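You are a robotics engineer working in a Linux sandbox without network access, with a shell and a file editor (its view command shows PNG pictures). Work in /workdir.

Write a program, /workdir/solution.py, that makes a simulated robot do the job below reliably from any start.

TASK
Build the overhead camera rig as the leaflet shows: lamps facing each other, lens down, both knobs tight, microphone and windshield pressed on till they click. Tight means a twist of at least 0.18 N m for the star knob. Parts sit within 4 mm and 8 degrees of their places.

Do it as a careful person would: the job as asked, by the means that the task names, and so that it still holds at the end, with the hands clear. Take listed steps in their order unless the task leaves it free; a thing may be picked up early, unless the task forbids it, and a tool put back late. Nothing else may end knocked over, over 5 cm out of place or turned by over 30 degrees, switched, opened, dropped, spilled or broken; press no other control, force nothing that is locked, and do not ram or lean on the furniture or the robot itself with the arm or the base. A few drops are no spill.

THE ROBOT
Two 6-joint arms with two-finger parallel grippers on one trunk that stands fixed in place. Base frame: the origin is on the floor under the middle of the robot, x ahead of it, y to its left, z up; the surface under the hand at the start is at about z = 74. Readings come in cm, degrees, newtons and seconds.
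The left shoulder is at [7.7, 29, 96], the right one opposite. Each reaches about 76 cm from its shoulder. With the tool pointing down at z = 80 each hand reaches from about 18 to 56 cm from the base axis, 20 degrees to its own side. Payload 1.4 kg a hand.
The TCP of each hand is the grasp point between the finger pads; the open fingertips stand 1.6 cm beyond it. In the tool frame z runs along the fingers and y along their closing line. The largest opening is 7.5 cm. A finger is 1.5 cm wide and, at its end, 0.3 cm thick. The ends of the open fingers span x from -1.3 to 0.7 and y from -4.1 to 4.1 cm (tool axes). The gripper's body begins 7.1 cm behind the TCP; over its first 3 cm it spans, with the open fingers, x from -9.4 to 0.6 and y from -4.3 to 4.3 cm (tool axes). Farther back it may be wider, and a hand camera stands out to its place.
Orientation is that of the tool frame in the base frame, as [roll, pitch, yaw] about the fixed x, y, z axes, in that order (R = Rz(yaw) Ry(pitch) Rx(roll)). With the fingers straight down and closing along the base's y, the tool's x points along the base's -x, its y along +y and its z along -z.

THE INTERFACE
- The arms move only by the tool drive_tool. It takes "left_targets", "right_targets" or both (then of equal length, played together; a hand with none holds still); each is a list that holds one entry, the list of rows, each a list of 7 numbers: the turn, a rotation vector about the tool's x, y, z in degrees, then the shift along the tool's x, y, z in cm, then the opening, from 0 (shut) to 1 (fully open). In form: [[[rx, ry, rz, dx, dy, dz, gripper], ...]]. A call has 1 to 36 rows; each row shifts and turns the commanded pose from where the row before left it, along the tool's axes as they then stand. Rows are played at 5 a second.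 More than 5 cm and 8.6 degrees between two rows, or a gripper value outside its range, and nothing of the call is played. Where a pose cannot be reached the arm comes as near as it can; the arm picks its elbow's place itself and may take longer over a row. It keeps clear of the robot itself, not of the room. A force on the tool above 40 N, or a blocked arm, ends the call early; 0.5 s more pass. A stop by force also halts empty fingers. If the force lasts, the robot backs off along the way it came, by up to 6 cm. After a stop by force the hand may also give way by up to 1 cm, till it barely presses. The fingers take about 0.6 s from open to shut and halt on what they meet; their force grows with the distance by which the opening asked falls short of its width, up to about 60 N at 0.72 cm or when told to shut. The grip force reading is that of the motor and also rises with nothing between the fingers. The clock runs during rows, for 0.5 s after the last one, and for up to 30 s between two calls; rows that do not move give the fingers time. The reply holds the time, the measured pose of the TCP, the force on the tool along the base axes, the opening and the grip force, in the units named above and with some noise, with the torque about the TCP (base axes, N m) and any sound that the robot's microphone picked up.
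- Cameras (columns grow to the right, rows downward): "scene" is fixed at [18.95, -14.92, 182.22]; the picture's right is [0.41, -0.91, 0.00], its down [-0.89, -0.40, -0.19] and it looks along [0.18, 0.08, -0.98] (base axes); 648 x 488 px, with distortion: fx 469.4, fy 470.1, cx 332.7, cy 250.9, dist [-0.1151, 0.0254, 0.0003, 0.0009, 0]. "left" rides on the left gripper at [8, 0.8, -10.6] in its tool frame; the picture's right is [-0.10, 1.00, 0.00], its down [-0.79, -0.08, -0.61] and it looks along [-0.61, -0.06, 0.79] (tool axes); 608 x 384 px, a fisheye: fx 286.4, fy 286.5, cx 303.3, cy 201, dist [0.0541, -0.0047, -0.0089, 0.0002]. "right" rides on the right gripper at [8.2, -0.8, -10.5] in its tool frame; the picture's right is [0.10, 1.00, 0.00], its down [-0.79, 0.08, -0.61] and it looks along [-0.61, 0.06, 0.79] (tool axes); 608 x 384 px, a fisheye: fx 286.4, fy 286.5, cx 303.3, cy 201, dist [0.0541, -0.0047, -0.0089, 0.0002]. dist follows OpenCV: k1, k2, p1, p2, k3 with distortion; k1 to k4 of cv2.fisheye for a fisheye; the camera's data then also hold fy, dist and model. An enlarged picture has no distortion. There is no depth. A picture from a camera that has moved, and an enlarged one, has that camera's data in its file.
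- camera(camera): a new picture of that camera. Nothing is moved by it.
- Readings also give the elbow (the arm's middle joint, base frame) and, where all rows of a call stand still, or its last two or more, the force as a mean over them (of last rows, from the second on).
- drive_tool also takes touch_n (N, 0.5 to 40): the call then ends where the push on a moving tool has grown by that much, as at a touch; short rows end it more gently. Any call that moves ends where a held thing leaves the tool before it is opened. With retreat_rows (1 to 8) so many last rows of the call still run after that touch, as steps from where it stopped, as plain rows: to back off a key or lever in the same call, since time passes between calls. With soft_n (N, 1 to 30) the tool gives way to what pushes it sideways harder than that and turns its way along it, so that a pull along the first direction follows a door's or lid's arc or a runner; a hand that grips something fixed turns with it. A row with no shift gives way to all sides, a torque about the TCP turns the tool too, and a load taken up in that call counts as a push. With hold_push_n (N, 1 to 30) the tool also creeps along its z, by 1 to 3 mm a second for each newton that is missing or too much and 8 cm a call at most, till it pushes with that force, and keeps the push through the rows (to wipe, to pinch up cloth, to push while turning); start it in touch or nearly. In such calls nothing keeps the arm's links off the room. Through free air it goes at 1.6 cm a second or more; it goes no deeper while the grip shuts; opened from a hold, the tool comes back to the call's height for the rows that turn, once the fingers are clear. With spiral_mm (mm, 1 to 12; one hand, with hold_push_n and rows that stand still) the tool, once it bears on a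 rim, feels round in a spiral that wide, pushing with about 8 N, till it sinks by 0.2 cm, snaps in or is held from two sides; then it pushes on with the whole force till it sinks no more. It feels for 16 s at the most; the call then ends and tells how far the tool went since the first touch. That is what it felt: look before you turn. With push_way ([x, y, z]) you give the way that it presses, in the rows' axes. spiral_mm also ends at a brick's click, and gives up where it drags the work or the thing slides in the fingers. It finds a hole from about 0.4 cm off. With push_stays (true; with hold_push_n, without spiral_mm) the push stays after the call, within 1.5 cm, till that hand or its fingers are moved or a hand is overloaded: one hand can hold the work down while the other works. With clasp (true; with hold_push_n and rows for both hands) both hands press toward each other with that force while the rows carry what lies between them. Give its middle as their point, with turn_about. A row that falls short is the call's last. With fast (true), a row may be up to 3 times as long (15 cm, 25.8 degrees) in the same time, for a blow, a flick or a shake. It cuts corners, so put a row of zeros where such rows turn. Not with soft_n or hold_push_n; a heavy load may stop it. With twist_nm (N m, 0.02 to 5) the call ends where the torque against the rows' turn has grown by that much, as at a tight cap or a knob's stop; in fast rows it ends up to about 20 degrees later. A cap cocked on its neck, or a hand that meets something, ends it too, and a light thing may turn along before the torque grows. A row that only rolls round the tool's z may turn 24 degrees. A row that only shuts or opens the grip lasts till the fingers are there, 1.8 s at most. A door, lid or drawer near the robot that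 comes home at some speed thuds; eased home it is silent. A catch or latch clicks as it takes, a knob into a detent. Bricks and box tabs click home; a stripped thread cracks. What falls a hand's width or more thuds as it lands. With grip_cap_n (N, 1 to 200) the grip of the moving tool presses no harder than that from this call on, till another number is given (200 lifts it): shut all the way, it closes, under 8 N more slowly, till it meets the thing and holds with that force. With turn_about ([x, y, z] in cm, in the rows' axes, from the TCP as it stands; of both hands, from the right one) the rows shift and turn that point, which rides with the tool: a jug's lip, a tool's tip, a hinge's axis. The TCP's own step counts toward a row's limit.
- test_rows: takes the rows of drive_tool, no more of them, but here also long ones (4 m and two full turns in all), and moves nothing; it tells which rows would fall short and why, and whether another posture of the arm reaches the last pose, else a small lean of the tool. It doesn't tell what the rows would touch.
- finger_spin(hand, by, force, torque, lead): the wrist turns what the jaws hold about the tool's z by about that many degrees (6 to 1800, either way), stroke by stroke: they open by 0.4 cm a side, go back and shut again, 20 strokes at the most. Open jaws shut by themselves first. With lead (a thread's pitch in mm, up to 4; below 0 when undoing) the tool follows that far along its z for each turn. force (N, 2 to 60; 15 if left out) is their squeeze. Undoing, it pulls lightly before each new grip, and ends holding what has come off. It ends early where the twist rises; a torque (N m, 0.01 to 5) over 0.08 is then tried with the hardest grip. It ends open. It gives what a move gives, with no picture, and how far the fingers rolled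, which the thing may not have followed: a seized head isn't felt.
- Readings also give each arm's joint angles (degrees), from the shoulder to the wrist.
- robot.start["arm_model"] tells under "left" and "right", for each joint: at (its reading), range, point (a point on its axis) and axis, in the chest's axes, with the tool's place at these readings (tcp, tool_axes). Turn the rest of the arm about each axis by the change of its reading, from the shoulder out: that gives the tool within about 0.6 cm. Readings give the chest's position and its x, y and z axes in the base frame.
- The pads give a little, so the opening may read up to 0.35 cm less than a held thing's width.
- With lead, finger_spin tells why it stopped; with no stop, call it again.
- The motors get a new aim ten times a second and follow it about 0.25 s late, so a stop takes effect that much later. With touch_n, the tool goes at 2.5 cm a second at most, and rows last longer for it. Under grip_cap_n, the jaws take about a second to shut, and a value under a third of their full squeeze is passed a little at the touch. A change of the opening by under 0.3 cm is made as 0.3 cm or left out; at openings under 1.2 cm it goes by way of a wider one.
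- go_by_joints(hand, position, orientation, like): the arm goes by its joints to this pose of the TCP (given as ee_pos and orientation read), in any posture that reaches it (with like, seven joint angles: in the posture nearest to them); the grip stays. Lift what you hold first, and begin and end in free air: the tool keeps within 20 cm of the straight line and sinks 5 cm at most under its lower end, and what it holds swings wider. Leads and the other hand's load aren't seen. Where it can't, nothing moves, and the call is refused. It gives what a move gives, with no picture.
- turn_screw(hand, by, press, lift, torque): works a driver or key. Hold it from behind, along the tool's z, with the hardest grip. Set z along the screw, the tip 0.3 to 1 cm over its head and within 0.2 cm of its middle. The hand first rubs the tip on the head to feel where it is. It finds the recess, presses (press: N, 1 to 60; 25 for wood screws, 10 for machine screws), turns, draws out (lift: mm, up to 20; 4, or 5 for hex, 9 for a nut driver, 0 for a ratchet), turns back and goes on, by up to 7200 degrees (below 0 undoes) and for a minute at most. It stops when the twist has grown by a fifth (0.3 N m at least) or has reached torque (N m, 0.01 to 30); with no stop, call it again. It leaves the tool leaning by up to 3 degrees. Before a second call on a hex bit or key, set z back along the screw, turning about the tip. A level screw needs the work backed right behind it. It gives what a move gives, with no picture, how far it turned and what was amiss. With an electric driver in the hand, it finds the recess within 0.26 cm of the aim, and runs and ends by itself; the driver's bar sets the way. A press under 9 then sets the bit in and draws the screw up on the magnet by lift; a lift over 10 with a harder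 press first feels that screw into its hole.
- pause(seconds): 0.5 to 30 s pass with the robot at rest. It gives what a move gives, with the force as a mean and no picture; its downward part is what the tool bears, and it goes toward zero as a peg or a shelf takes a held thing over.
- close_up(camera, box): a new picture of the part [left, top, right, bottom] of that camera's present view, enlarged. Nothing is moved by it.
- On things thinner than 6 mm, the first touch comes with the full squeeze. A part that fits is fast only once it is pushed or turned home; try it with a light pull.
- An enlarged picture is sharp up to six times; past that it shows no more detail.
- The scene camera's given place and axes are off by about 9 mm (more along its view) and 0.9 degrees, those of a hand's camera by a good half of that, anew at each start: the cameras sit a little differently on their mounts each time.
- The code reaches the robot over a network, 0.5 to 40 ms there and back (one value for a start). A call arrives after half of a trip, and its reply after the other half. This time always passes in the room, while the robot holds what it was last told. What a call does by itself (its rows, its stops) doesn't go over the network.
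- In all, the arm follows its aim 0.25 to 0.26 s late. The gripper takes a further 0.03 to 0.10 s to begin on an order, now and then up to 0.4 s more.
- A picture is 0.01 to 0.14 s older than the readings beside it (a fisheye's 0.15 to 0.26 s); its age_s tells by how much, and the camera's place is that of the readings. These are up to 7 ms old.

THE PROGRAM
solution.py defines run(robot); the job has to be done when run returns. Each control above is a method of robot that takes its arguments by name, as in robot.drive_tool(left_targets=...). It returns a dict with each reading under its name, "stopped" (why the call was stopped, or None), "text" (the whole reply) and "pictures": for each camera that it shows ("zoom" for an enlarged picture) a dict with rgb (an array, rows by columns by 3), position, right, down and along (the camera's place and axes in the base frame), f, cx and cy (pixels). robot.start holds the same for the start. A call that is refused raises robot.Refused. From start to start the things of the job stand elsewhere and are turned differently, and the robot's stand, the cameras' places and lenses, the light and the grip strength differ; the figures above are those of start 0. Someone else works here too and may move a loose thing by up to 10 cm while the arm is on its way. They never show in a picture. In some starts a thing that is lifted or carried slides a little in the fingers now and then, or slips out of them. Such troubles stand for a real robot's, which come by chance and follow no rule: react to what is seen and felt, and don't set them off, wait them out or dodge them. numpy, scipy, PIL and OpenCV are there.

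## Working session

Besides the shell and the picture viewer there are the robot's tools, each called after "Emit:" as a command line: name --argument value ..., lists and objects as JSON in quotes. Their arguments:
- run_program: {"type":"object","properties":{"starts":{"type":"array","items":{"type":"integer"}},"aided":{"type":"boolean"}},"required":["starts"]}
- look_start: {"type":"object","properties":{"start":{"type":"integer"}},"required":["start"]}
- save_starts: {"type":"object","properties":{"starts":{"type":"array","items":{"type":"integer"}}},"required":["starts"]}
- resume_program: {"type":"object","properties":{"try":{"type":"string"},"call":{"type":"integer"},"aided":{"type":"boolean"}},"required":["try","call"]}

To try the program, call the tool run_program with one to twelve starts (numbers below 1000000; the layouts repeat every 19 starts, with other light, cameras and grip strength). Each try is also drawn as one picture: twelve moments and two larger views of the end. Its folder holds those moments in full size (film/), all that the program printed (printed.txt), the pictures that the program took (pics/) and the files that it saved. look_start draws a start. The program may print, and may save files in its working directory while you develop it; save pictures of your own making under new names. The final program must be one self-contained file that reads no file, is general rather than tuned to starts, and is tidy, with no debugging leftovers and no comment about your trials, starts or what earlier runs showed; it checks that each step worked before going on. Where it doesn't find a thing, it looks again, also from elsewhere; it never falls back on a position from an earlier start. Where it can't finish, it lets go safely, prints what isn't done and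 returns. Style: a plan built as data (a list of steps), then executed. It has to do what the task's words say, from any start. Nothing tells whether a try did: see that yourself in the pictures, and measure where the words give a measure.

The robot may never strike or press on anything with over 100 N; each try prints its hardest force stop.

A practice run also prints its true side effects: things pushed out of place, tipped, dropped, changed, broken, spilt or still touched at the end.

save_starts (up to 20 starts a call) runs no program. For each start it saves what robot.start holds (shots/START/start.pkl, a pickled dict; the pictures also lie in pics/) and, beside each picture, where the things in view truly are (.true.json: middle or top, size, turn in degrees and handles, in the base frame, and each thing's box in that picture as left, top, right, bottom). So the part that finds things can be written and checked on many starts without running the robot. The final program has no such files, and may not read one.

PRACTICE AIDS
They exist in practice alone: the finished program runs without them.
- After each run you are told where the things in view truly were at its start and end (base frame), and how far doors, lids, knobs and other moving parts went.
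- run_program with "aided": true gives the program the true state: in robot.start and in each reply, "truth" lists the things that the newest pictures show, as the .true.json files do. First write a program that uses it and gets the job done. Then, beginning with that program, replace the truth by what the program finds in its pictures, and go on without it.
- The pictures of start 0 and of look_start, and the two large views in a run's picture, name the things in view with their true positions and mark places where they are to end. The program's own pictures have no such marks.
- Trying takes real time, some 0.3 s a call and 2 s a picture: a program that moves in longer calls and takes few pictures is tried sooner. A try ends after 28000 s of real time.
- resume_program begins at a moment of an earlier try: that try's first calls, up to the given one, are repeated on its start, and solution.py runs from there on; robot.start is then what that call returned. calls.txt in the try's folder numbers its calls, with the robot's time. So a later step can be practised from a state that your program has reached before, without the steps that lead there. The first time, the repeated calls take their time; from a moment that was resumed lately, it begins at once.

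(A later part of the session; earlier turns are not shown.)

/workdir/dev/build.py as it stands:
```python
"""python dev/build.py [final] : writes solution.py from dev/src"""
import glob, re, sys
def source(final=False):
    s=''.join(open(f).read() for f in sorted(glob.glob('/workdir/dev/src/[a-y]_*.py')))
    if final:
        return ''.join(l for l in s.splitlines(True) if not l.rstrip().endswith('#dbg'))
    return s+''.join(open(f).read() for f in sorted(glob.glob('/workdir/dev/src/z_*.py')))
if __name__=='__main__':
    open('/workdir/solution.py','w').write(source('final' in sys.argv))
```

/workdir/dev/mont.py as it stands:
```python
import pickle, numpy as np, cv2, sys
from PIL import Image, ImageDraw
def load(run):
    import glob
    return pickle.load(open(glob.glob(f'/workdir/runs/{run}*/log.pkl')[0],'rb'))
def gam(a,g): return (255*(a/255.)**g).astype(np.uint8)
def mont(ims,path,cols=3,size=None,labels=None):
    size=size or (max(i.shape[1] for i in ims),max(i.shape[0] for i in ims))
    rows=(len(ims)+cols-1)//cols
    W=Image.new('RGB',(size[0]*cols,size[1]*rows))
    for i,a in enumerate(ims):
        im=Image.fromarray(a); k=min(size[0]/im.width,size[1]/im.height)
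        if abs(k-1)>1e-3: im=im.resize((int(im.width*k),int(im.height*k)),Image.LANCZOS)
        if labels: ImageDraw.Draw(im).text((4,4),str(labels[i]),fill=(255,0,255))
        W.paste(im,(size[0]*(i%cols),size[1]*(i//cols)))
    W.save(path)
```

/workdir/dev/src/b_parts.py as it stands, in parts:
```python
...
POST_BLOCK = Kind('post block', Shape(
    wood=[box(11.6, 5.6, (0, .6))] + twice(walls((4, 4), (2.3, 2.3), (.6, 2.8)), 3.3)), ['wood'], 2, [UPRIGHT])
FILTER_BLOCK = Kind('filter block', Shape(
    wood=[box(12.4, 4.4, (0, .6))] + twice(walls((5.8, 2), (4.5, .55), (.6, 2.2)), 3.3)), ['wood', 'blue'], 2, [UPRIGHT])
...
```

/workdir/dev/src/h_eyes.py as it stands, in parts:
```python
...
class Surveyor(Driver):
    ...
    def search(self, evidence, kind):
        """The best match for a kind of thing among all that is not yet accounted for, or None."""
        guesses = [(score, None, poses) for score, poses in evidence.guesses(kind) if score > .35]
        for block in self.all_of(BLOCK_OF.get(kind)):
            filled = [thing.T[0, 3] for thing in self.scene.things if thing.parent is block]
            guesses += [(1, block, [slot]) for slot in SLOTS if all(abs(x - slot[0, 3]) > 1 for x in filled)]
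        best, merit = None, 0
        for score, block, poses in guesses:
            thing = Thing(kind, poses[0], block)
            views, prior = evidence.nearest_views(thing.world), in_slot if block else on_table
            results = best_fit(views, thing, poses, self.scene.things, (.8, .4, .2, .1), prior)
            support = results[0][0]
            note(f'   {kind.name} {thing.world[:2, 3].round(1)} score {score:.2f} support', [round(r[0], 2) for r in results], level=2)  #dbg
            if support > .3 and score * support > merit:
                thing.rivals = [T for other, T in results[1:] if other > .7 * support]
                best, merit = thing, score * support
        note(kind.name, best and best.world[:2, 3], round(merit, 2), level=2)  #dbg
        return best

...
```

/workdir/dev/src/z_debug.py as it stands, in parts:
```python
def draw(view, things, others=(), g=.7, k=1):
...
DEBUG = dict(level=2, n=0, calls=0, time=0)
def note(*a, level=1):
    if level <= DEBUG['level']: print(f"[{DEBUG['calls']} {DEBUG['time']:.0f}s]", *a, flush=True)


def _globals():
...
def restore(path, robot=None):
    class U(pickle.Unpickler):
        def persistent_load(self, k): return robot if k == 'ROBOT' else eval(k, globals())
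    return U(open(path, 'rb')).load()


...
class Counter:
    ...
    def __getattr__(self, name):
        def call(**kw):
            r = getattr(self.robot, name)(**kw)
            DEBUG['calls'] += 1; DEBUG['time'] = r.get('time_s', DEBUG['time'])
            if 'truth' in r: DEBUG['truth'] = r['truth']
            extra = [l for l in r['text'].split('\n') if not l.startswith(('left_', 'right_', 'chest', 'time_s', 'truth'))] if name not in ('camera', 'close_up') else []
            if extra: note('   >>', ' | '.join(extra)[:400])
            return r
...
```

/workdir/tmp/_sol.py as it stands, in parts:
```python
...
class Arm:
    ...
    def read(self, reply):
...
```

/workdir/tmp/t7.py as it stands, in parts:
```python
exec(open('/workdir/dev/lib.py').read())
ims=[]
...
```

Emit:
run_program --starts '[19,21,23,25,26,28]'

```text
start 19: the program ran to its end; ended at 57 s after 78 calls; force stops 0; side effects: none; picture: runs/007_start19/film.png
truly, at the start (base frame, cm): square post middle [57.0, 11.4, 83.0], turned -84.0 degrees; video lamp middle [32.7, 11.2, 78.0], turned 32.0 degrees; orange filter middle [48.1, -40.7, 77.5], turned -82.0 degrees; square post middle [57.7, 4.8, 83.0], turned -84.0 degrees; video lamp middle [56.9, -16.0, 78.0], turned 56.0 degrees; blue filter middle [47.2, -34.2, 77.5], turned -82.0 degrees; cross bar middle [23.4, -6.0, 74.5], turned -83.0 degrees; camera cradle middle [25.1, -43.1, 75.2], turned 150.0 degrees; little camera middle [23.2, 28.0, 75.9], turned -18.0 degrees; star knob middle [41.3, 12.7, 75.0], turned 179.0 degrees; star knob middle [56.0, -3.4, 75.0], turned 31.0 degrees; microphone middle [55.0, -40.6, 75.1], turned -25.0 degrees; windshield middle [25.3, -28.1, 75.5], turned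 -116.0 degrees; rig base middle [41.5, -11.0, 76.7], turned -90.0 degrees; filter block middle [47.8, -37.4, 75.1], turned -82.0 degrees; post block middle [57.4, 8.1, 75.4], turned -84.0 degrees
truly, at the end (base frame, cm): square post middle [57.0, 11.4, 83.0], turned -84.0 degrees; video lamp middle [32.7, 11.2, 78.0], turned 32.0 degrees; orange filter middle [48.1, -40.7, 77.5], turned -82.0 degrees; square post middle [57.7, 4.8, 83.0], turned -84.0 degrees; video lamp middle [56.9, -16.0, 78.0], turned 56.0 degrees; blue filter middle [47.2, -34.2, 77.5], turned -82.0 degrees; cross bar middle [23.4, -6.0, 74.5], turned -83.0 degrees; camera cradle middle [25.1, -43.1, 75.2], turned 150.0 degrees; little camera middle [23.2, 28.0, 75.9], turned -18.0 degrees; star knob middle [41.3, 12.7, 75.0], turned 179.0 degrees; star knob middle [56.0, -3.4, 75.0], turned 31.0 degrees; microphone middle [55.0, -40.6, 75.1], turned -25.0 degrees; windshield middle [25.3, -28.1, 75.5], turned -116.0 degrees; filter block middle [47.8, -37.4, 75.1], turned -82.0 degrees; rig base middle [41.5, -11.0, 76.7], turned -90.0 degrees; white candle middle [48.0, 45.8, 78.7], turned -90.0 degrees
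.  -35.4] score 1.00 support [np.float64(0.59)]
[48 28s] blue filter [ 46.96 -35.4 ] 0.59
[48 28s]    orange filter [50.5 42.6] score 0.49 support [np.float64(0.41), np.float64(0.39), np.float64(0.38), np.float64(0.37)]
[48 28s]    orange filter [49.8 56.3] score 0.49 support [np.float64(0.25), np.float64(0.25), np.float64(0.21), np.float64(0.18)]
[48 28s]    orange filter [52.4 45.7] score 0.39 support [np.float64(0.26), np.float64(0.25), np.float64(0.18), np.float64(0.17)]
[48 28s]    orange filter [ 47.4 -41.9] score 1.00 support [np.float64(0.55)]
[48 28s] orange filter [ 47.35 -41.89] 0.55
[48 28s]    post [65.5 11.1] score 0.47 support [np.float64(0.29), np.float64(0.26)]
[48 28s]    post [68.5 14.8] score 0.44 support [np.float64(0.33), np.float64(0.31)]
[48 28s]    post [63.   8.7] score 0.44 support [np.float64(0.28), np.float64(0.25)]
[48 28s]    post [ 81.5 -24. ] score 0.41 support [np.float64(0.18), np.float64(0.16)]
[48 28s]    post [58.2  3.2] score 1.00 support [np.float64(0.61)]
[48 28s]    post [57.9  9.7] score 1.00 support [np.float64(0.57)]
[48 28s] post [58.21  3.21] 0.61
[48 28s]    post [65.4 11.2] score 0.47 support [np.float64(0.28), np.float64(0.27)]
[48 28s]    post [68.5 14.8] score 0.44 support [np.float64(0.35), np.float64(0.34)]
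[48 28s]    post [63.   8.8] score 0.44 support [np.float64(0.27), np.float64(0.26)]
[48 28s]    post [ 81.5 -24. ] score 0.41 support [np.float64(0.18), np.float64(0.16)]
[48 28s]    post [57.9  9.7] score 1.00 support [np.float64(0.57)]
[48 28s] post [57.86  9.68] 0.57
[49 40s]    >> left joints allow a turn about the tool's z of: [80.0, -170.0]
[52 42s]    >> right joints allow a turn about the tool's z of: [150.0, -100.0]
[55 43s]    >> left joints allow a turn about the tool's z of: [100.0, -150.0]
[57 44s]    >> right joints allow a turn about the tool's z of: [150.0, -100.0]
[61 45s]    >> left joints allow a turn about the tool's z of: [70.0, -180.0]
[63 48s]    >> right joints allow a turn about the tool's z of: [210.0, -30.0]
[65 49s]    >> left joints allow a turn about the tool's z of: [30.0, -210.0]
[67 51s]    >> right joints allow a turn about the tool's z of: [180.0, -60.0]
[69 53s]    >> left joints allow a turn about the tool's z of: [100.0, -150.0]
[71 54s]    >> right joints allow a turn about the tool's z of: [170.0, -80.0]
[74 56s]    >> right joints allow a turn about the tool's z of: [160.0, -80.0]
[76 56s]    >> left joints allow a turn about the tool's z of: [100.0, -150.0]

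start 21: the program ran to its end; ended at 63 s after 86 calls; force stops 0; side effects: none; picture: runs/007_start21/film.png
truly, at the start (base frame, cm): square post middle [65.5, 6.1, 83.0], turned -103.0 degrees; video lamp middle [35.7, 9.7, 78.0], turned 73.0 degrees; orange filter middle [58.4, -50.2, 77.5], turned -59.0 degrees; square post middle [64.0, -0.3, 83.0], turned -103.0 degrees; video lamp middle [46.0, -61.4, 78.0], turned 79.0 degrees; blue filter middle [54.9, -44.6, 77.5], turned -59.0 degrees; cross bar middle [32.8, -22.0, 74.5], turned 87.0 degrees; camera cradle middle [35.1, -59.1, 75.2], turned 109.0 degrees; little camera middle [36.7, 21.1, 75.9], turned -10.0 degrees; star knob middle [62.5, 13.9, 75.0], turned 118.0 degrees; star knob middle [41.3, 0.7, 75.0], turned 154.0 degrees; microphone middle [37.5, -44.2, 75.1], turned -113.0 degrees; windshield middle [45.8, -53.0, 75.5], turned 123.0 degrees; rig base middle [46.5, -21.0, 76.7], turned -90.0 degrees; post block middle [64.8, 2.9, 75.4], turned -103.0 degrees; white candle middle [53.0, 35.8, 78.7], turned -90.0 degrees
truly, at the end (base frame, cm): square post middle [65.5, 6.1, 83.0], turned -103.0 degrees; video lamp middle [35.7, 9.7, 78.0], turned 73.0 degrees; orange filter middle [58.4, -50.2, 77.5], turned -59.0 degrees; square post middle [64.0, -0.3, 83.0], turned -103.0 degrees; video lamp middle [46.0, -61.4, 78.0], turned 79.0 degrees; blue filter middle [54.9, -44.6, 77.5], turned -59.0 degrees; cross bar middle [32.8, -22.0, 74.5], turned 87.0 degrees; camera cradle middle [35.1, -59.1, 75.2], turned 109.0 degrees; little camera middle [36.7, 21.1, 75.9], turned -10.0 degrees; star knob middle [62.5, 13.9, 75.0], turned 118.0 degrees; star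 knob middle [41.3, 0.7, 75.0], turned 154.0 degrees; microphone middle [37.5, -44.2, 75.1], turned -113.0 degrees; windshield middle [45.8, -53.0, 75.5], turned 123.0 degrees; rig base middle [46.5, -21.0, 76.7], turned -90.0 degrees; white candle middle [53.0, 35.8, 78.7], turned -90.0 degrees; red candle middle [53.0, 39.4, 78.7], turned -90.0 degrees
]    orange filter [ 59.2 -50.6] score 1.00 support [np.float64(0.43)]
[48 28s] orange filter [ 59.17 -50.61] 0.43
[48 28s]    post [ 83.1 -11.3] score 0.53 support [np.float64(0.27), np.float64(0.26)]
[48 28s]    post [ 68.8 -11.9] score 0.47 support [np.float64(0.22), np.float64(0.21)]
[48 28s]    post [78.7 -7.3] score 0.45 support [np.float64(0.26), np.float64(0.24)]
[48 28s]    post [78.9 -5.1] score 0.44 support [np.float64(0.27), np.float64(0.25)]
[48 28s]    post [63.3 -0.7] score 1.00 support [np.float64(0.58)]
[48 28s]    post [64.9  5.7] score 1.00 support [np.float64(0.56)]
[48 28s] post [63.35 -0.66] 0.58
[48 28s]    post [ 83.1 -11.3] score 0.53 support [np.float64(0.27), np.float64(0.26)]
[48 28s]    post [ 68.8 -11.9] score 0.47 support [np.float64(0.24), np.float64(0.21)]
[48 28s]    post [78.7 -7.3] score 0.45 support [np.float64(0.26), np.float64(0.24)]
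[48 28s]    post [78.9 -5.1] score 0.44 support [np.float64(0.27), np.float64(0.25)]
[48 28s]    post [65.2  5.6] score 1.00 support [np.float64(0.52)]
[48 28s] post [65.19  5.6 ] 0.52
[49 43s]    >> left joints allow a turn about the tool's z of: [80.0, -160.0]
[52 44s]    >> right joints allow a turn about the tool's z of: [150.0, -100.0]
[55 45s]    >> left joints allow a turn about the tool's z of: [100.0, -150.0]
[57 46s]    >> right joints allow a turn about the tool's z of: [130.0, -120.0]
[59 47s]    >> left joints allow a turn about the tool's z of: [100.0, -150.0]
[61 48s]    >> right joints allow a turn about the tool's z of: [110.0, -140.0]
[63 50s]    >> left joints allow a turn about the tool's z of: [100.0, -150.0]
[65 51s]    >> right joints allow a turn about the tool's z of: [150.0, -100.0]
[67 52s]    >> left joints allow a turn about the tool's z of: [120.0, -130.0]
[69 54s]    >> right joints allow a turn about the tool's z of: [130.0, -120.0]
[71 55s]    >> left joints allow a turn about the tool's z of: [140.0, -110.0]
[73 56s]    >> right joints allow a turn about the tool's z of: [150.0, -100.0]
[75 58s]    >> left joints allow a turn about the tool's z of: [100.0, -150.0]
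[77 59s]    >> right joints allow a turn about the tool's z of: [130.0, -120.0]
[79 60s]    >> left joints allow a turn about the tool's z of: [100.0, -150.0]
[81 61s]    >> right joints allow a turn about the tool's z of: [130.0, -120.0]
[83 62s]    >> left joints allow a turn about the tool's z of: [100.0, -150.0]
[85 63s]    >> right joints allow a turn about the tool's z of: [130.0, -120.0]

start 23: the program ran to its end; ended at 56 s after 80 calls; force stops 0; side effects: none; picture: runs/007_start23/film.png
truly, at the start (base frame, cm): square post middle [41.7, 22.3, 83.0], turned -94.0 degrees; video lamp middle [56.6, 3.5, 78.0], turned 111.0 degrees; orange filter middle [38.7, -35.3, 77.5], turned -86.0 degrees; square post middle [41.2, 15.7, 83.0], turned -94.0 degrees; video lamp middle [23.4, -33.5, 78.0], turned 137.0 degrees; blue filter middle [38.3, -28.7, 77.5], turned -86.0 degrees; cross bar middle [27.2, 10.4, 74.5], turned 88.0 degrees; camera cradle middle [56.4, -35.0, 75.2], turned -20.0 degrees; little camera middle [53.1, 20.7, 75.9], turned -87.0 degrees; star knob middle [24.7, 35.8, 75.0], turned -148.0 degrees; star knob middle [54.8, 11.1, 75.0], turned 33.0 degrees; microphone middle [43.0, -46.2, 75.1], turned -18.0 degrees; windshield middle [38.7, -52.9, 75.5], turned 2.0 degrees; post block middle [41.4, 19.0, 75.4], turned -94.0 degrees; filter block middle [38.6, -32.0, 75.1], turned -86.0 degrees; rig base middle [41.5, -6.0, 76.7], turned -90.0 degrees
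truly, at the end (base frame, cm): square post middle [41.7, 22.3, 83.0], turned -94.0 degrees; video lamp middle [56.6, 3.5, 78.0], turned 111.0 degrees; orange filter middle [38.7, -35.3, 77.5], turned -86.0 degrees; square post middle [41.2, 15.7, 83.0], turned -94.0 degrees; video lamp middle [23.4, -33.5, 78.0], turned 137.0 degrees; blue filter middle [38.3, -28.7, 77.5], turned -86.0 degrees; cross bar middle [27.2, 10.4, 74.5], turned 88.0 degrees; camera cradle middle [56.4, -35.0, 75.2], turned -20.0 degrees; little camera middle [53.1, 20.7, 75.9], turned -87.0 degrees; star knob middle [24.7, 35.8, 75.0], turned -148.0 degrees; star knob middle [54.8, 11.1, 75.0], turned 33.0 degrees; microphone middle [43.0, -46.2, 75.1], turned -18.0 degrees; windshield middle [38.7, -52.9, 75.5], turned 2.0 degrees; filter block middle [38.6, -32.0, 75.1], turned -86.0 degrees; post block middle [41.4, 19.0, 75.4], turned -94.0 degrees; rig base middle [41.5, -6.0, 76.7], turned -90.0 degrees
 [np.float64(0.58)]
[49 27s] blue filter [ 39.56 -29.74] 0.58
[49 27s]    orange filter [47.7 47.9] score 0.47 support [np.float64(0.34), np.float64(0.32), np.float64(0.29), np.float64(0.29)]
[49 27s]    orange filter [ 24.4 -51.4] score 0.40 support [0.0, 0.0, 0.0, 0.0]
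[49 27s]    orange filter [47.  56.9] score 0.35 support [np.float64(0.22), np.float64(0.2), np.float64(0.19), np.float64(0.19)]
[49 27s]    orange filter [ 40.3 -36.3] score 1.00 support [np.float64(0.62)]
[49 27s] orange filter [ 40.27 -36.34] 0.62
[49 27s]    post [65.4 13.5] score 0.52 support [np.float64(0.31), np.float64(0.24)]
[49 27s]    post [80.7  3.9] score 0.45 support [np.float64(0.36), np.float64(0.3)]
[49 27s]    post [77.5 17.5] score 0.41 support [np.float64(0.27), np.float64(0.24)]
[49 27s]    post [85.2 14.6] score 0.41 support [np.float64(0.29), np.float64(0.22)]
[49 27s]    post [40.8 15. ] score 1.00 support [np.float64(0.34)]
[49 27s]    post [41.7 21.4] score 1.00 support [np.float64(0.62)]
[49 27s] post [41.69 21.39] 0.62
[49 27s]    post [65.4 13.5] score 0.52 support [np.float64(0.31), np.float64(0.24)]
[49 27s]    post [80.7  3.9] score 0.45 support [np.float64(0.36), np.float64(0.3)]
[49 27s]    post [77.5 17.5] score 0.41 support [np.float64(0.27), np.float64(0.24)]
[49 27s]    post [85.2 14.6] score 0.41 support [np.float64(0.29), np.float64(0.22)]
[49 27s]    post [40.8 15. ] score 1.00 support [np.float64(0.34)]
[49 27s] post [40.85 14.95] 0.34
[52 42s]    >> right joints allow a turn about the tool's z of: [170.0, -80.0]
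[55 43s]    >> left joints allow a turn about the tool's z of: [80.0, -170.0]
[57 45s]    >> right joints allow a turn about the tool's z of: [130.0, -120.0]
[59 46s]    >> left joints allow a turn about the tool's z of: [100.0, -150.0]
[61 47s]    >> right joints allow a turn about the tool's z of: [150.0, -100.0]
[63 48s]    >> left joints allow a turn about the tool's z of: [100.0, -150.0]
[65 49s]    >> right joints allow a turn about the tool's z of: [130.0, -120.0]
[68 50s]    >> right joints allow a turn about the tool's z of: [130.0, -120.0]
[70 51s]    >> left joints allow a turn about the tool's z of: [80.0, -170.0]
[72 52s]    >> right joints allow a turn about the tool's z of: [130.0, -120.0]
[74 53s]    >> left joints allow a turn about the tool's z of: [100.0, -150.0]
[76 55s]    >> right joints allow a turn about the tool's z of: [110.0, -140.0]
[79 56s]    >> right joints allow a turn about the tool's z of: [110.0, -140.0]

start 25: the program ran to its end; ended at 64 s after 87 calls; force stops 0; side effects: none; picture: runs/007_start25/film.png
truly, at the start (base frame, cm): square post middle [54.9, 15.1, 83.0], turned -106.0 degrees; video lamp middle [33.7, 6.9, 78.0], turned 51.0 degrees; orange filter middle [53.2, -44.1, 77.5], turned -98.0 degrees; square post middle [53.2, 8.8, 83.0], turned -106.0 degrees; video lamp middle [34.1, -37.3, 78.0], turned -128.0 degrees; blue filter middle [54.2, -37.6, 77.5], turned -98.0 degrees; cross bar middle [32.7, -16.8, 74.5], turned -86.0 degrees; camera cradle middle [34.3, -49.3, 75.2], turned 127.0 degrees; little camera middle [41.3, 28.1, 75.9], turned -75.0 degrees; star knob middle [31.0, 14.5, 75.0], turned 35.0 degrees; star knob middle [40.5, 5.5, 75.0], turned -168.0 degrees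; microphone middle [52.5, -55.0, 75.1], turned 34.0 degrees; windshield middle [43.0, -36.6, 75.5], turned -96.0 degrees; post block middle [54.1, 11.9, 75.4], turned -106.0 degrees; rig base middle [46.5, -16.0, 76.7], turned -90.0 degrees; white candle middle [53.0, 40.8, 78.7], turned -90.0 degrees
truly, at the end (base frame, cm): square post middle [54.9, 15.1, 83.0], turned -106.0 degrees; video lamp middle [33.7, 6.9, 78.0], turned 51.0 degrees; orange filter middle [53.2, -44.1, 77.5], turned -98.0 degrees; square post middle [53.2, 8.8, 83.0], turned -106.0 degrees; video lamp middle [34.1, -37.3, 78.0], turned -128.0 degrees; blue filter middle [54.2, -37.6, 77.5], turned -98.0 degrees; cross bar middle [32.7, -16.8, 74.5], turned -86.0 degrees; camera cradle middle [34.3, -49.3, 75.2], turned 127.0 degrees; little camera middle [41.3, 28.1, 75.9], turned -75.0 degrees; star knob middle [31.0, 14.5, 75.0], turned 35.0 degrees; star knob middle [40.5, 5.5, 75.0], turned -168.0 degrees; microphone middle [52.5, -55.0, 75.1], turned 34.0 degrees; windshield middle [43.0, -36.6, 75.5], turned -96.0 degrees; rig base middle [46.5, -16.0, 76.7], turned -90.0 degrees; white candle middle [53.0, 40.8, 78.7], turned -90.0 degrees; red candle middle [53.0, 44.4, 78.7], turned -90.0 degrees
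.41 support [np.float64(0.38), np.float64(0.38), np.float64(0.23), np.float64(0.23)]
[48 27s]    orange filter [ 53.2 -44.8] score 1.00 support [np.float64(0.5)]
[48 27s] orange filter [ 53.24 -44.83] 0.5
[48 27s]    post [64.1  1.5] score 0.49 support [np.float64(0.31), np.float64(0.3)]
[48 27s]    post [68.1  2.5] score 0.47 support [np.float64(0.27), np.float64(0.25)]
[48 27s]    post [65.4  7.4] score 0.44 support [np.float64(0.35), np.float64(0.33)]
[48 27s]    post [74.7  8.3] score 0.43 support [np.float64(0.25), np.float64(0.24)]
[48 27s]    post [53.3  8. ] score 1.00 support [np.float64(0.59)]
[48 27s]    post [55.4 14.1] score 1.00 support [np.float64(0.61)]
[48 27s] post [55.41 14.06] 0.61
[48 27s]    post [64.1  1.6] score 0.49 support [np.float64(0.3), np.float64(0.28)]
[48 27s]    post [68.5  2.6] score 0.47 support [np.float64(0.28), np.float64(0.22)]
[48 27s]    post [65.4  7.4] score 0.44 support [np.float64(0.37), np.float64(0.32)]
[48 27s]    post [74.6  8.4] score 0.43 support [np.float64(0.24), np.float64(0.24)]
[48 27s]    post [53.3  8. ] score 1.00 support [np.float64(0.59)]
[48 27s] post [53.26  7.99] 0.59
[49 44s]    >> left joints allow a turn about the tool's z of: [100.0, -150.0]
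[52 46s]    >> right joints allow a turn about the tool's z of: [150.0, -100.0]
[55 47s]    >> left joints allow a turn about the tool's z of: [100.0, -150.0]
[57 48s]    >> right joints allow a turn about the tool's z of: [150.0, -100.0]
[59 49s]    >> left joints allow a turn about the tool's z of: [100.0, -150.0]
[61 50s]    >> right joints allow a turn about the tool's z of: [110.0, -140.0]
[65 52s]    >> left joints allow a turn about the tool's z of: [100.0, -150.0]
[67 53s]    >> right joints allow a turn about the tool's z of: [150.0, -100.0]
[69 54s]    >> left joints allow a turn about the tool's z of: [100.0, -150.0]
[71 55s]    >> right joints allow a turn about the tool's z of: [130.0, -120.0]
[73 56s]    >> left joints allow a turn about the tool's z of: [100.0, -150.0]
[75 58s]    >> right joints allow a turn about the tool's z of: [130.0, -120.0]
[77 59s]    >> left joints allow a turn about the tool's z of: [120.0, -130.0]
[79 60s]    >> right joints allow a turn about the tool's z of: [130.0, -120.0]
[81 62s]    >> left joints allow a turn about the tool's z of: [100.0, -150.0]
[83 63s]    >> right joints allow a turn about the tool's z of: [170.0, -80.0]
[85 64s]    >> left joints allow a turn about the tool's z of: [120.0, -130.0]

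start 26: the program ran to its end; ended at 56 s after 79 calls; force stops 0; side effects: none; picture: runs/007_start26/film.png
truly, at the start (base frame, cm): square post middle [51.3, 17.9, 83.0], turned -99.0 degrees; video lamp middle [39.0, 20.7, 78.0], turned -152.0 degrees; orange filter middle [50.0, -38.9, 77.5], turned -90.0 degrees; square post middle [50.3, 11.4, 83.0], turned -99.0 degrees; video lamp middle [59.1, -14.4, 78.0], turned -99.0 degrees; blue filter middle [49.9, -32.3, 77.5], turned -90.0 degrees; cross bar middle [25.5, -9.8, 74.5], turned -100.0 degrees; camera cradle middle [25.1, -34.8, 75.2], turned 122.0 degrees; little camera middle [27.7, 29.0, 75.9], turned -168.0 degrees; star knob middle [50.2, 26.4, 75.0], turned -58.0 degrees; star knob middle [59.8, 3.6, 75.0], turned -135.0 degrees; microphone middle [33.9, -34.0, 75.1], turned -167.0 degrees; windshield middle [35.7, -43.3, 75.5], turned 105.0 degrees; rig base middle [41.5, -11.0, 76.7], turned -90.0 degrees; post block middle [50.8, 14.6, 75.4], turned -99.0 degrees; filter block middle [50.1, -35.6, 75.1], turned -90.0 degrees
truly, at the end (base frame, cm): square post middle [51.3, 17.9, 83.0], turned -99.0 degrees; video lamp middle [39.0, 20.7, 78.0], turned -152.0 degrees; orange filter middle [50.0, -38.9, 77.5], turned -90.0 degrees; square post middle [50.3, 11.4, 83.0], turned -99.0 degrees; video lamp middle [59.1, -14.4, 78.0], turned -99.0 degrees; blue filter middle [49.9, -32.3, 77.5], turned -90.0 degrees; cross bar middle [25.5, -9.8, 74.5], turned -100.0 degrees; camera cradle middle [25.1, -34.8, 75.2], turned 122.0 degrees; little camera middle [27.7, 29.0, 75.9], turned -168.0 degrees; star knob middle [50.2, 26.4, 75.0], turned -58.0 degrees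; star knob middle [59.8, 3.6, 75.0], turned -135.0 degrees; microphone middle [33.9, -34.0, 75.1], turned -167.0 degrees; windshield middle [35.7, -43.3, 75.5], turned 105.0 degrees; rig base middle [41.5, -11.0, 76.7], turned -90.0 degrees; white candle middle [48.0, 45.8, 78.7], turned -90.0 degrees; post block middle [50.8, 14.6, 75.4], turned -99.0 degrees
-32.27] 0.49
[48 26s]    orange filter [47.1 49.6] score 0.50 support [np.float64(0.35), np.float64(0.35), np.float64(0.34), np.float64(0.34)]
[48 26s]    orange filter [47.  64.5] score 0.43 support [np.float64(0.28), np.float64(0.24), np.float64(0.19), np.float64(0.15)]
[48 26s]    orange filter [46.5 51.9] score 0.41 support [np.float64(0.23), np.float64(0.22), np.float64(0.21), np.float64(0.19)]
[48 26s]    orange filter [ 47.2 -38.9] score 1.00 support [np.float64(0.39)]
[48 26s] orange filter [ 47.24 -38.87] 0.39
[48 26s]    post [63.8 12.1] score 0.48 support [np.float64(0.29), np.float64(0.27)]
[48 26s]    post [77.4 16.1] score 0.44 support [np.float64(0.27), np.float64(0.24)]
[48 26s]    post [63.3  1.7] score 0.43 support [np.float64(0.29), np.float64(0.29)]
[48 26s]    post [78.1 19.7] score 0.40 support [np.float64(0.27), np.float64(0.24)]
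[48 26s]    post [48.7 11.3] score 1.00 support [np.float64(0.51)]
[48 26s]    post [49.7 17.9] score 1.00 support [np.float64(0.56)]
[48 26s] post [49.68 17.86] 0.56
[48 26s]    post [80.4 13.8] score 0.48 support [np.float64(0.26), np.float64(0.26)]
[48 26s]    post [77.4 16.1] score 0.44 support [np.float64(0.26), np.float64(0.25)]
[48 26s]    post [65.9 18. ] score 0.43 support [np.float64(0.31), np.float64(0.29)]
[48 26s]    post [78.1 19.7] score 0.40 support [np.float64(0.27), np.float64(0.24)]
[48 26s]    post [48.7 11.3] score 1.00 support [np.float64(0.51)]
[48 26s] post [48.68 11.31] 0.51
[51 42s]    >> right joints allow a turn about the tool's z of: [150.0, -100.0]
[54 43s]    >> left joints allow a turn about the tool's z of: [80.0, -170.0]
[56 44s]    >> right joints allow a turn about the tool's z of: [130.0, -120.0]
[58 45s]    >> left joints allow a turn about the tool's z of: [80.0, -170.0]
[60 46s]    >> right joints allow a turn about the tool's z of: [110.0, -140.0]
[62 47s]    >> left joints allow a turn about the tool's z of: [80.0, -170.0]
[64 48s]    >> right joints allow a turn about the tool's z of: [150.0, -100.0]
[66 50s]    >> left joints allow a turn about the tool's z of: [70.0, -180.0]
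[68 51s]    >> right joints allow a turn about the tool's z of: [170.0, -80.0]
[70 52s]    >> left joints allow a turn about the tool's z of: [80.0, -170.0]
[72 54s]    >> right joints allow a turn about the tool's z of: [110.0, -140.0]
[76 55s]    >> left joints allow a turn about the tool's z of: [100.0, -150.0]
[78 56s]    >> right joints allow a turn about the tool's z of: [130.0, -120.0]

start 28: the program ran to its end; ended at 60 s after 80 calls; force stops 0; side effects: none; picture: runs/007_start28/film.png
truly, at the start (base frame, cm): square post middle [45.4, 33.5, 83.0], turned -97.0 degrees; video lamp middle [37.1, 42.4, 78.0], turned 86.0 degrees; orange filter middle [39.7, -28.7, 77.5], turned -124.0 degrees; square post middle [44.5, 26.9, 83.0], turned -97.0 degrees; video lamp middle [61.6, 0.1, 78.0], turned -11.0 degrees; blue filter middle [43.3, -23.2, 77.5], turned -124.0 degrees; cross bar middle [30.1, 15.7, 74.5], turned -89.0 degrees; camera cradle middle [30.6, -40.4, 75.2], turned -142.0 degrees; little camera middle [53.6, 29.1, 75.9], turned 81.0 degrees; star knob middle [62.2, 10.6, 75.0], turned 121.0 degrees; star knob middle [31.3, 35.1, 75.0], turned 8.0 degrees; microphone middle [30.8, -24.8, 75.1], turned 142.0 degrees; windshield middle [61.9, -8.8, 75.5], turned 176.0 degrees; filter block middle [41.6, -26.0, 75.1], turned -124.0 degrees; post block middle [45.0, 30.2, 75.4], turned -97.0 degrees; rig base middle [46.5, -1.0, 76.7], turned -90.0 degrees
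truly, at the end (base frame, cm): square post middle [45.4, 33.5, 83.0], turned -97.0 degrees; video lamp middle [37.1, 42.4, 78.0], turned 86.0 degrees; orange filter middle [39.7, -28.7, 77.5], turned -124.0 degrees; square post middle [44.5, 26.9, 83.0], turned -97.0 degrees; video lamp middle [61.6, 0.1, 78.0], turned -11.0 degrees; blue filter middle [43.3, -23.2, 77.5], turned -124.0 degrees; cross bar middle [30.1, 15.7, 74.5], turned -89.0 degrees; camera cradle middle [30.6, -40.4, 75.2], turned -142.0 degrees; little camera middle [53.6, 29.1, 75.9], turned 81.0 degrees; star knob middle [62.2, 10.6, 75.0], turned 121.0 degrees; star knob middle [31.3, 35.1, 75.0], turned 8.0 degrees; microphone middle [30.8, -24.8, 75.1], turned 142.0 degrees; windshield middle [61.9, -8.8, 75.5], turned 176.0 degrees; post block middle [45.0, 30.2, 75.4], turned -97.0 degrees; filter block middle [41.6, -26.0, 75.1], turned -124.0 degrees; white candle middle [53.0, 55.8, 78.7], turned -90.0 degrees
[ 43.76 -22.46] 0.47
[48 27s]    orange filter [47.6 37.9] score 0.53 support [np.float64(0.26), np.float64(0.25), np.float64(0.19), np.float64(0.19)]
[48 27s]    orange filter [49.6 27. ] score 0.46 support [np.float64(0.41), np.float64(0.38), np.float64(0.2), np.float64(0.19)]
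[48 27s]    orange filter [56.7 60.2] score 0.42 support [np.float64(0.29), np.float64(0.27), np.float64(0.26), np.float64(0.24)]
[48 27s]    orange filter [22.6 19.5] score 0.39 support [np.float64(0.38), np.float64(0.38), np.float64(0.38), np.float64(0.34)]
[48 27s]    orange filter [ 40.1 -27.9] score 1.00 support [np.float64(0.42)]
[48 27s] orange filter [ 40.09 -27.9 ] 0.42
[48 27s]    post [74.7 25.7] score 0.41 support [np.float64(0.31), np.float64(0.29)]
[48 27s]    post [82.2 26.1] score 0.40 support [np.float64(0.2), np.float64(0.19)]
[48 27s]    post [71.7 15.8] score 0.37 support [np.float64(0.18), np.float64(0.13)]
[48 27s]    post [60.8 25.9] score 0.37 support [np.float64(0.19), np.float64(0.18)]
[48 27s] post [74.72 25.67] 0.13
[48 27s]    post [73.3  9.3] score 0.42 support [np.float64(0.29), np.float64(0.23)]
[48 27s]    post [82.5 28.4] score 0.40 support [np.float64(0.19), np.float64(0.18)]
[48 27s]    post [60.8 25.9] score 0.37 support [np.float64(0.19), np.float64(0.18)]
[48 27s]    post [62.2 20.8] score 0.37 support [np.float64(0.16), np.float64(0.15)]
[48 27s] post None 0
[49 43s]    >> left joints allow a turn about the tool's z of: [80.0, -170.0]
[52 44s]    >> left joints allow a turn about the tool's z of: [80.0, -170.0]
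[54 45s]    >> right joints allow a turn about the tool's z of: [170.0, -80.0]
[56 46s]    >> left joints allow a turn about the tool's z of: [80.0, -170.0]
[58 47s]    >> right joints allow a turn about the tool's z of: [160.0, -80.0]
[62 49s]    >> left joints allow a turn about the tool's z of: [120.0, -130.0]
[64 50s]    >> right joints allow a turn about the tool's z of: [150.0, -100.0]
[66 52s]    >> left joints allow a turn about the tool's z of: [100.0, -150.0]
[69 53s]    >> left joints allow a turn about the tool's z of: [80.0, -170.0]
[71 55s]    >> right joints allow a turn about the tool's z of: [110.0, -140.0]
[73 56s]    >> left joints allow a turn about the tool's z of: [80.0, -170.0]
[75 58s]    >> right joints allow a turn about the tool's z of: [150.0, -100.0]
[77 59s]    >> left joints allow a turn about the tool's z of: [100.0, -150.0]
[79 60s]    >> right joints allow a turn about the tool's z of: [150.0, -100.0]
```

```bash
cd /workdir; python - <<'E'
p='/workdir/dev/src/z_debug.py'; s=open(p).read()
s=s.replace("""    if level <= DEBUG['level']: print(f"[{DEBUG['calls']} {DEBUG['time']:.0f}s]", *a, flush=True)""","""    if level <= DEBUG['level']:
        with open('log.txt', 'a') if DEBUG.get('file', True) else nullcontext() as f:
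            print(f"[{DEBUG['calls']} {DEBUG['time']:.0f}s]", *[round(float(x), 2) if isinstance(x, (float, np.floating)) else x for x in a], file=f)""")
s=s.replace("('left_', 'right_', 'chest', 'time_s', 'truth')","('left_', 'right_', 'chest', 'time_s', 'truth', 'left joints allow', 'right joints allow')")
open(p,'w').write(s)
p='/workdir/dev/src/h_eyes.py'; s=open(p).read()
s=s.replace("[round(r[0], 2) for r in results]","np.array([r[0] for r in results])")
open(p,'w').write(s)
p='/workdir/dev/lib.py'; s=open(p).read()
s+='''DEBUG['file']=False
import glob
def got(run,name,i=-1): return restore(sorted(glob.glob(f'/workdir/runs/{run}/{name}_*.pkl'),key=lambda p:int(p.split('_')[-1][:-4]))[i])
'''
open(p,'w').write(s)
E
grep -h -A1 -E "\] (left|right) [0-9]" runs/007*/printed.txt | grep -v block | cut -c1-220; grep "post block" runs/007_start28/printed.txt | cut -c1-150
cat > tmp/t8.py <<'E'
exec(open('/workdir/dev/lib.py').read())
ims=[]
for s in (19,25,26):
    d,log=got(f'007_start{s}','zooms')
    for t,views in log:
        if t.kind in (POST_BLOCK,FILTER_BLOCK):
            th=[t]+[x for x in d.scene.things if x.parent is t]
            for v in views[:4:2] if t.kind is POST_BLOCK else views: ims.append(draw(v,th,d.scene.things))
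mont(ims[:12],'tmp/a.png',4,(470,470))
E
python tmp/t8.py
```

```text
[48 28s] left 4 [ 3.14  0.23 -0.   -0.11  0.22 -0.64  1.77 -0.15 -0.63  2.89  1.82  3.09  0.    0.    0.07  0.33  0.49  0.   -0.19 -0.26 -0.12  0.29  0.27 -0.09] [0.42 0.09 0.09 0.09 0.4  0.14]
[48 28s] right 7 [ 1.45 -0.13  0.37  0.   -0.39 -0.68 -1.88 -0.38  0.96  2.17 -2.61 -1.23  0.    0.06  0.07  0.28  0.93  0.   -0.17 -0.04  1.08 -0.01  0.69 -0.35] [0.62 0.19 0.1  0.28 0.19 0.2 ]
--
[48 28s] left 6 [-0.34 -1.74  0.3  -0.32 -0.68  0.23 -0.64  0.71 -0.13  0.29  0.7  -1.84  0.    0.03  0.07  0.26  0.53 -0.   -0.51 -0.49  0.54  0.19  0.16 -0.05] [0.45 0.46 0.15 0.24 0.31 0.13]
[48 28s] right 5 [ 0.7  -1.8   0.37  0.06 -0.52  0.2   0.55  0.25 -0.11 -0.24 -1.83  0.24  0.    0.05  0.07  0.24  0.47  0.    0.19 -0.18  0.49 -0.29 -0.02 -0.27] [0.38 0.25 0.06 0.4  0.43 0.46]
--
[49 27s] left 7 [ 1.4  -1.92 -0.11 -0.01 -0.16  0.29 -0.81  0.16 -0.81  3.35  0.9  -1.35  0.    0.05  0.05  0.31  0.75  0.    0.06  0.15 -0.61 -0.19  0.23  0.08] [0.46 0.56 0.16 0.67 0.48 0.27]
[49 27s] right 6 [ 2.7  -2.03  0.38 -0.36 -0.43  0.28  0.79 -0.42  0.75  1.73 -1.56  1.56  0.    0.07  0.07  0.34  0.75 -0.    0.5  -0.26 -0.25  0.65 -0.09 -0.62] [0.11 0.18 0.13 0.18 0.17 0.29]
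--
[48 27s] left 7 [ 0.9  -0.86  0.05 -0.21 -0.67 -0.14  0.39  0.67 -0.63  1.    1.32  0.34  0.    0.03  0.06  0.24  0.83 -0.   -0.37 -0.13  0.35  0.21  0.57  0.23] [0.56 0.39 0.24 0.19 0.56 0.18]
[48 27s] right 7 [ 1.38 -1.03  0.4   0.18 -0.52 -0.13 -0.35  0.21  0.57  1.55 -1.95  0.18  0.    0.05  0.07  0.26  1.08  0.    0.4   0.15 -0.71  0.04 -0.36  0.14] [0.48 0.08 0.04 0.15 0.28 0.16]
--
[48 26s] left 6 [-1.87  0.81 -0.35 -0.13 -0.4  -0.15  0.42  0.49 -2.41  0.07 -0.25  2.29  0.    0.06  0.05  0.25  0.62 -0.   -0.02 -0.13 -1.25 -0.42  0.41  0.41] [0.65 0.61 0.5  0.3  0.84 0.72]
[48 26s] right 6 [-2.33  0.83  0.27  0.26 -0.74 -0.18 -0.49 -0.1   0.15 -1.44  0.57  0.74  0.    0.05  0.06  0.24  1.12 -0.   -0.27  0.41 -0.8   0.21  0.41 -0.13] [0.61 0.16 0.11 0.37 0.68 0.42]
--
[48 27s] left 5 [ 2.95  1.73  0.28 -0.02 -0.34 -0.4   1.11  0.15 -0.08  1.27  0.21 -0.51  0.    0.04  0.07  0.26  0.48  0.   -0.03  0.1  -0.79  0.08 -0.04  0.19] [0.64 0.56 0.14 0.58 0.45 0.54]
[48 27s] right 7 [ 2.42  2.31 -0.    0.04 -0.98 -0.28 -0.78  0.32  0.36  4.05  2.06 -2.46  0.    0.05  0.07  0.36  0.72 -0.   -0.24 -0.31 -0.5   0.19  0.04 -0.53] [0.94 0.96 0.14 0.8  0.98 0.7 ]
[48 27s]    post block [45.7 31.2] score 0.52 support [np.float64(0.28)]
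[48 27s]    post block [ 40.9 -25. ] score 0.52 support [np.float64(0.24)]
[48 27s]    post block [ 40.2 -30.9] score 0.44 support [np.float64(0.14)]
[48 27s]    post block [ 40.1 -28.3] score 0.43 support [np.float64(0.16)]
[48 27s] post block None 0
```

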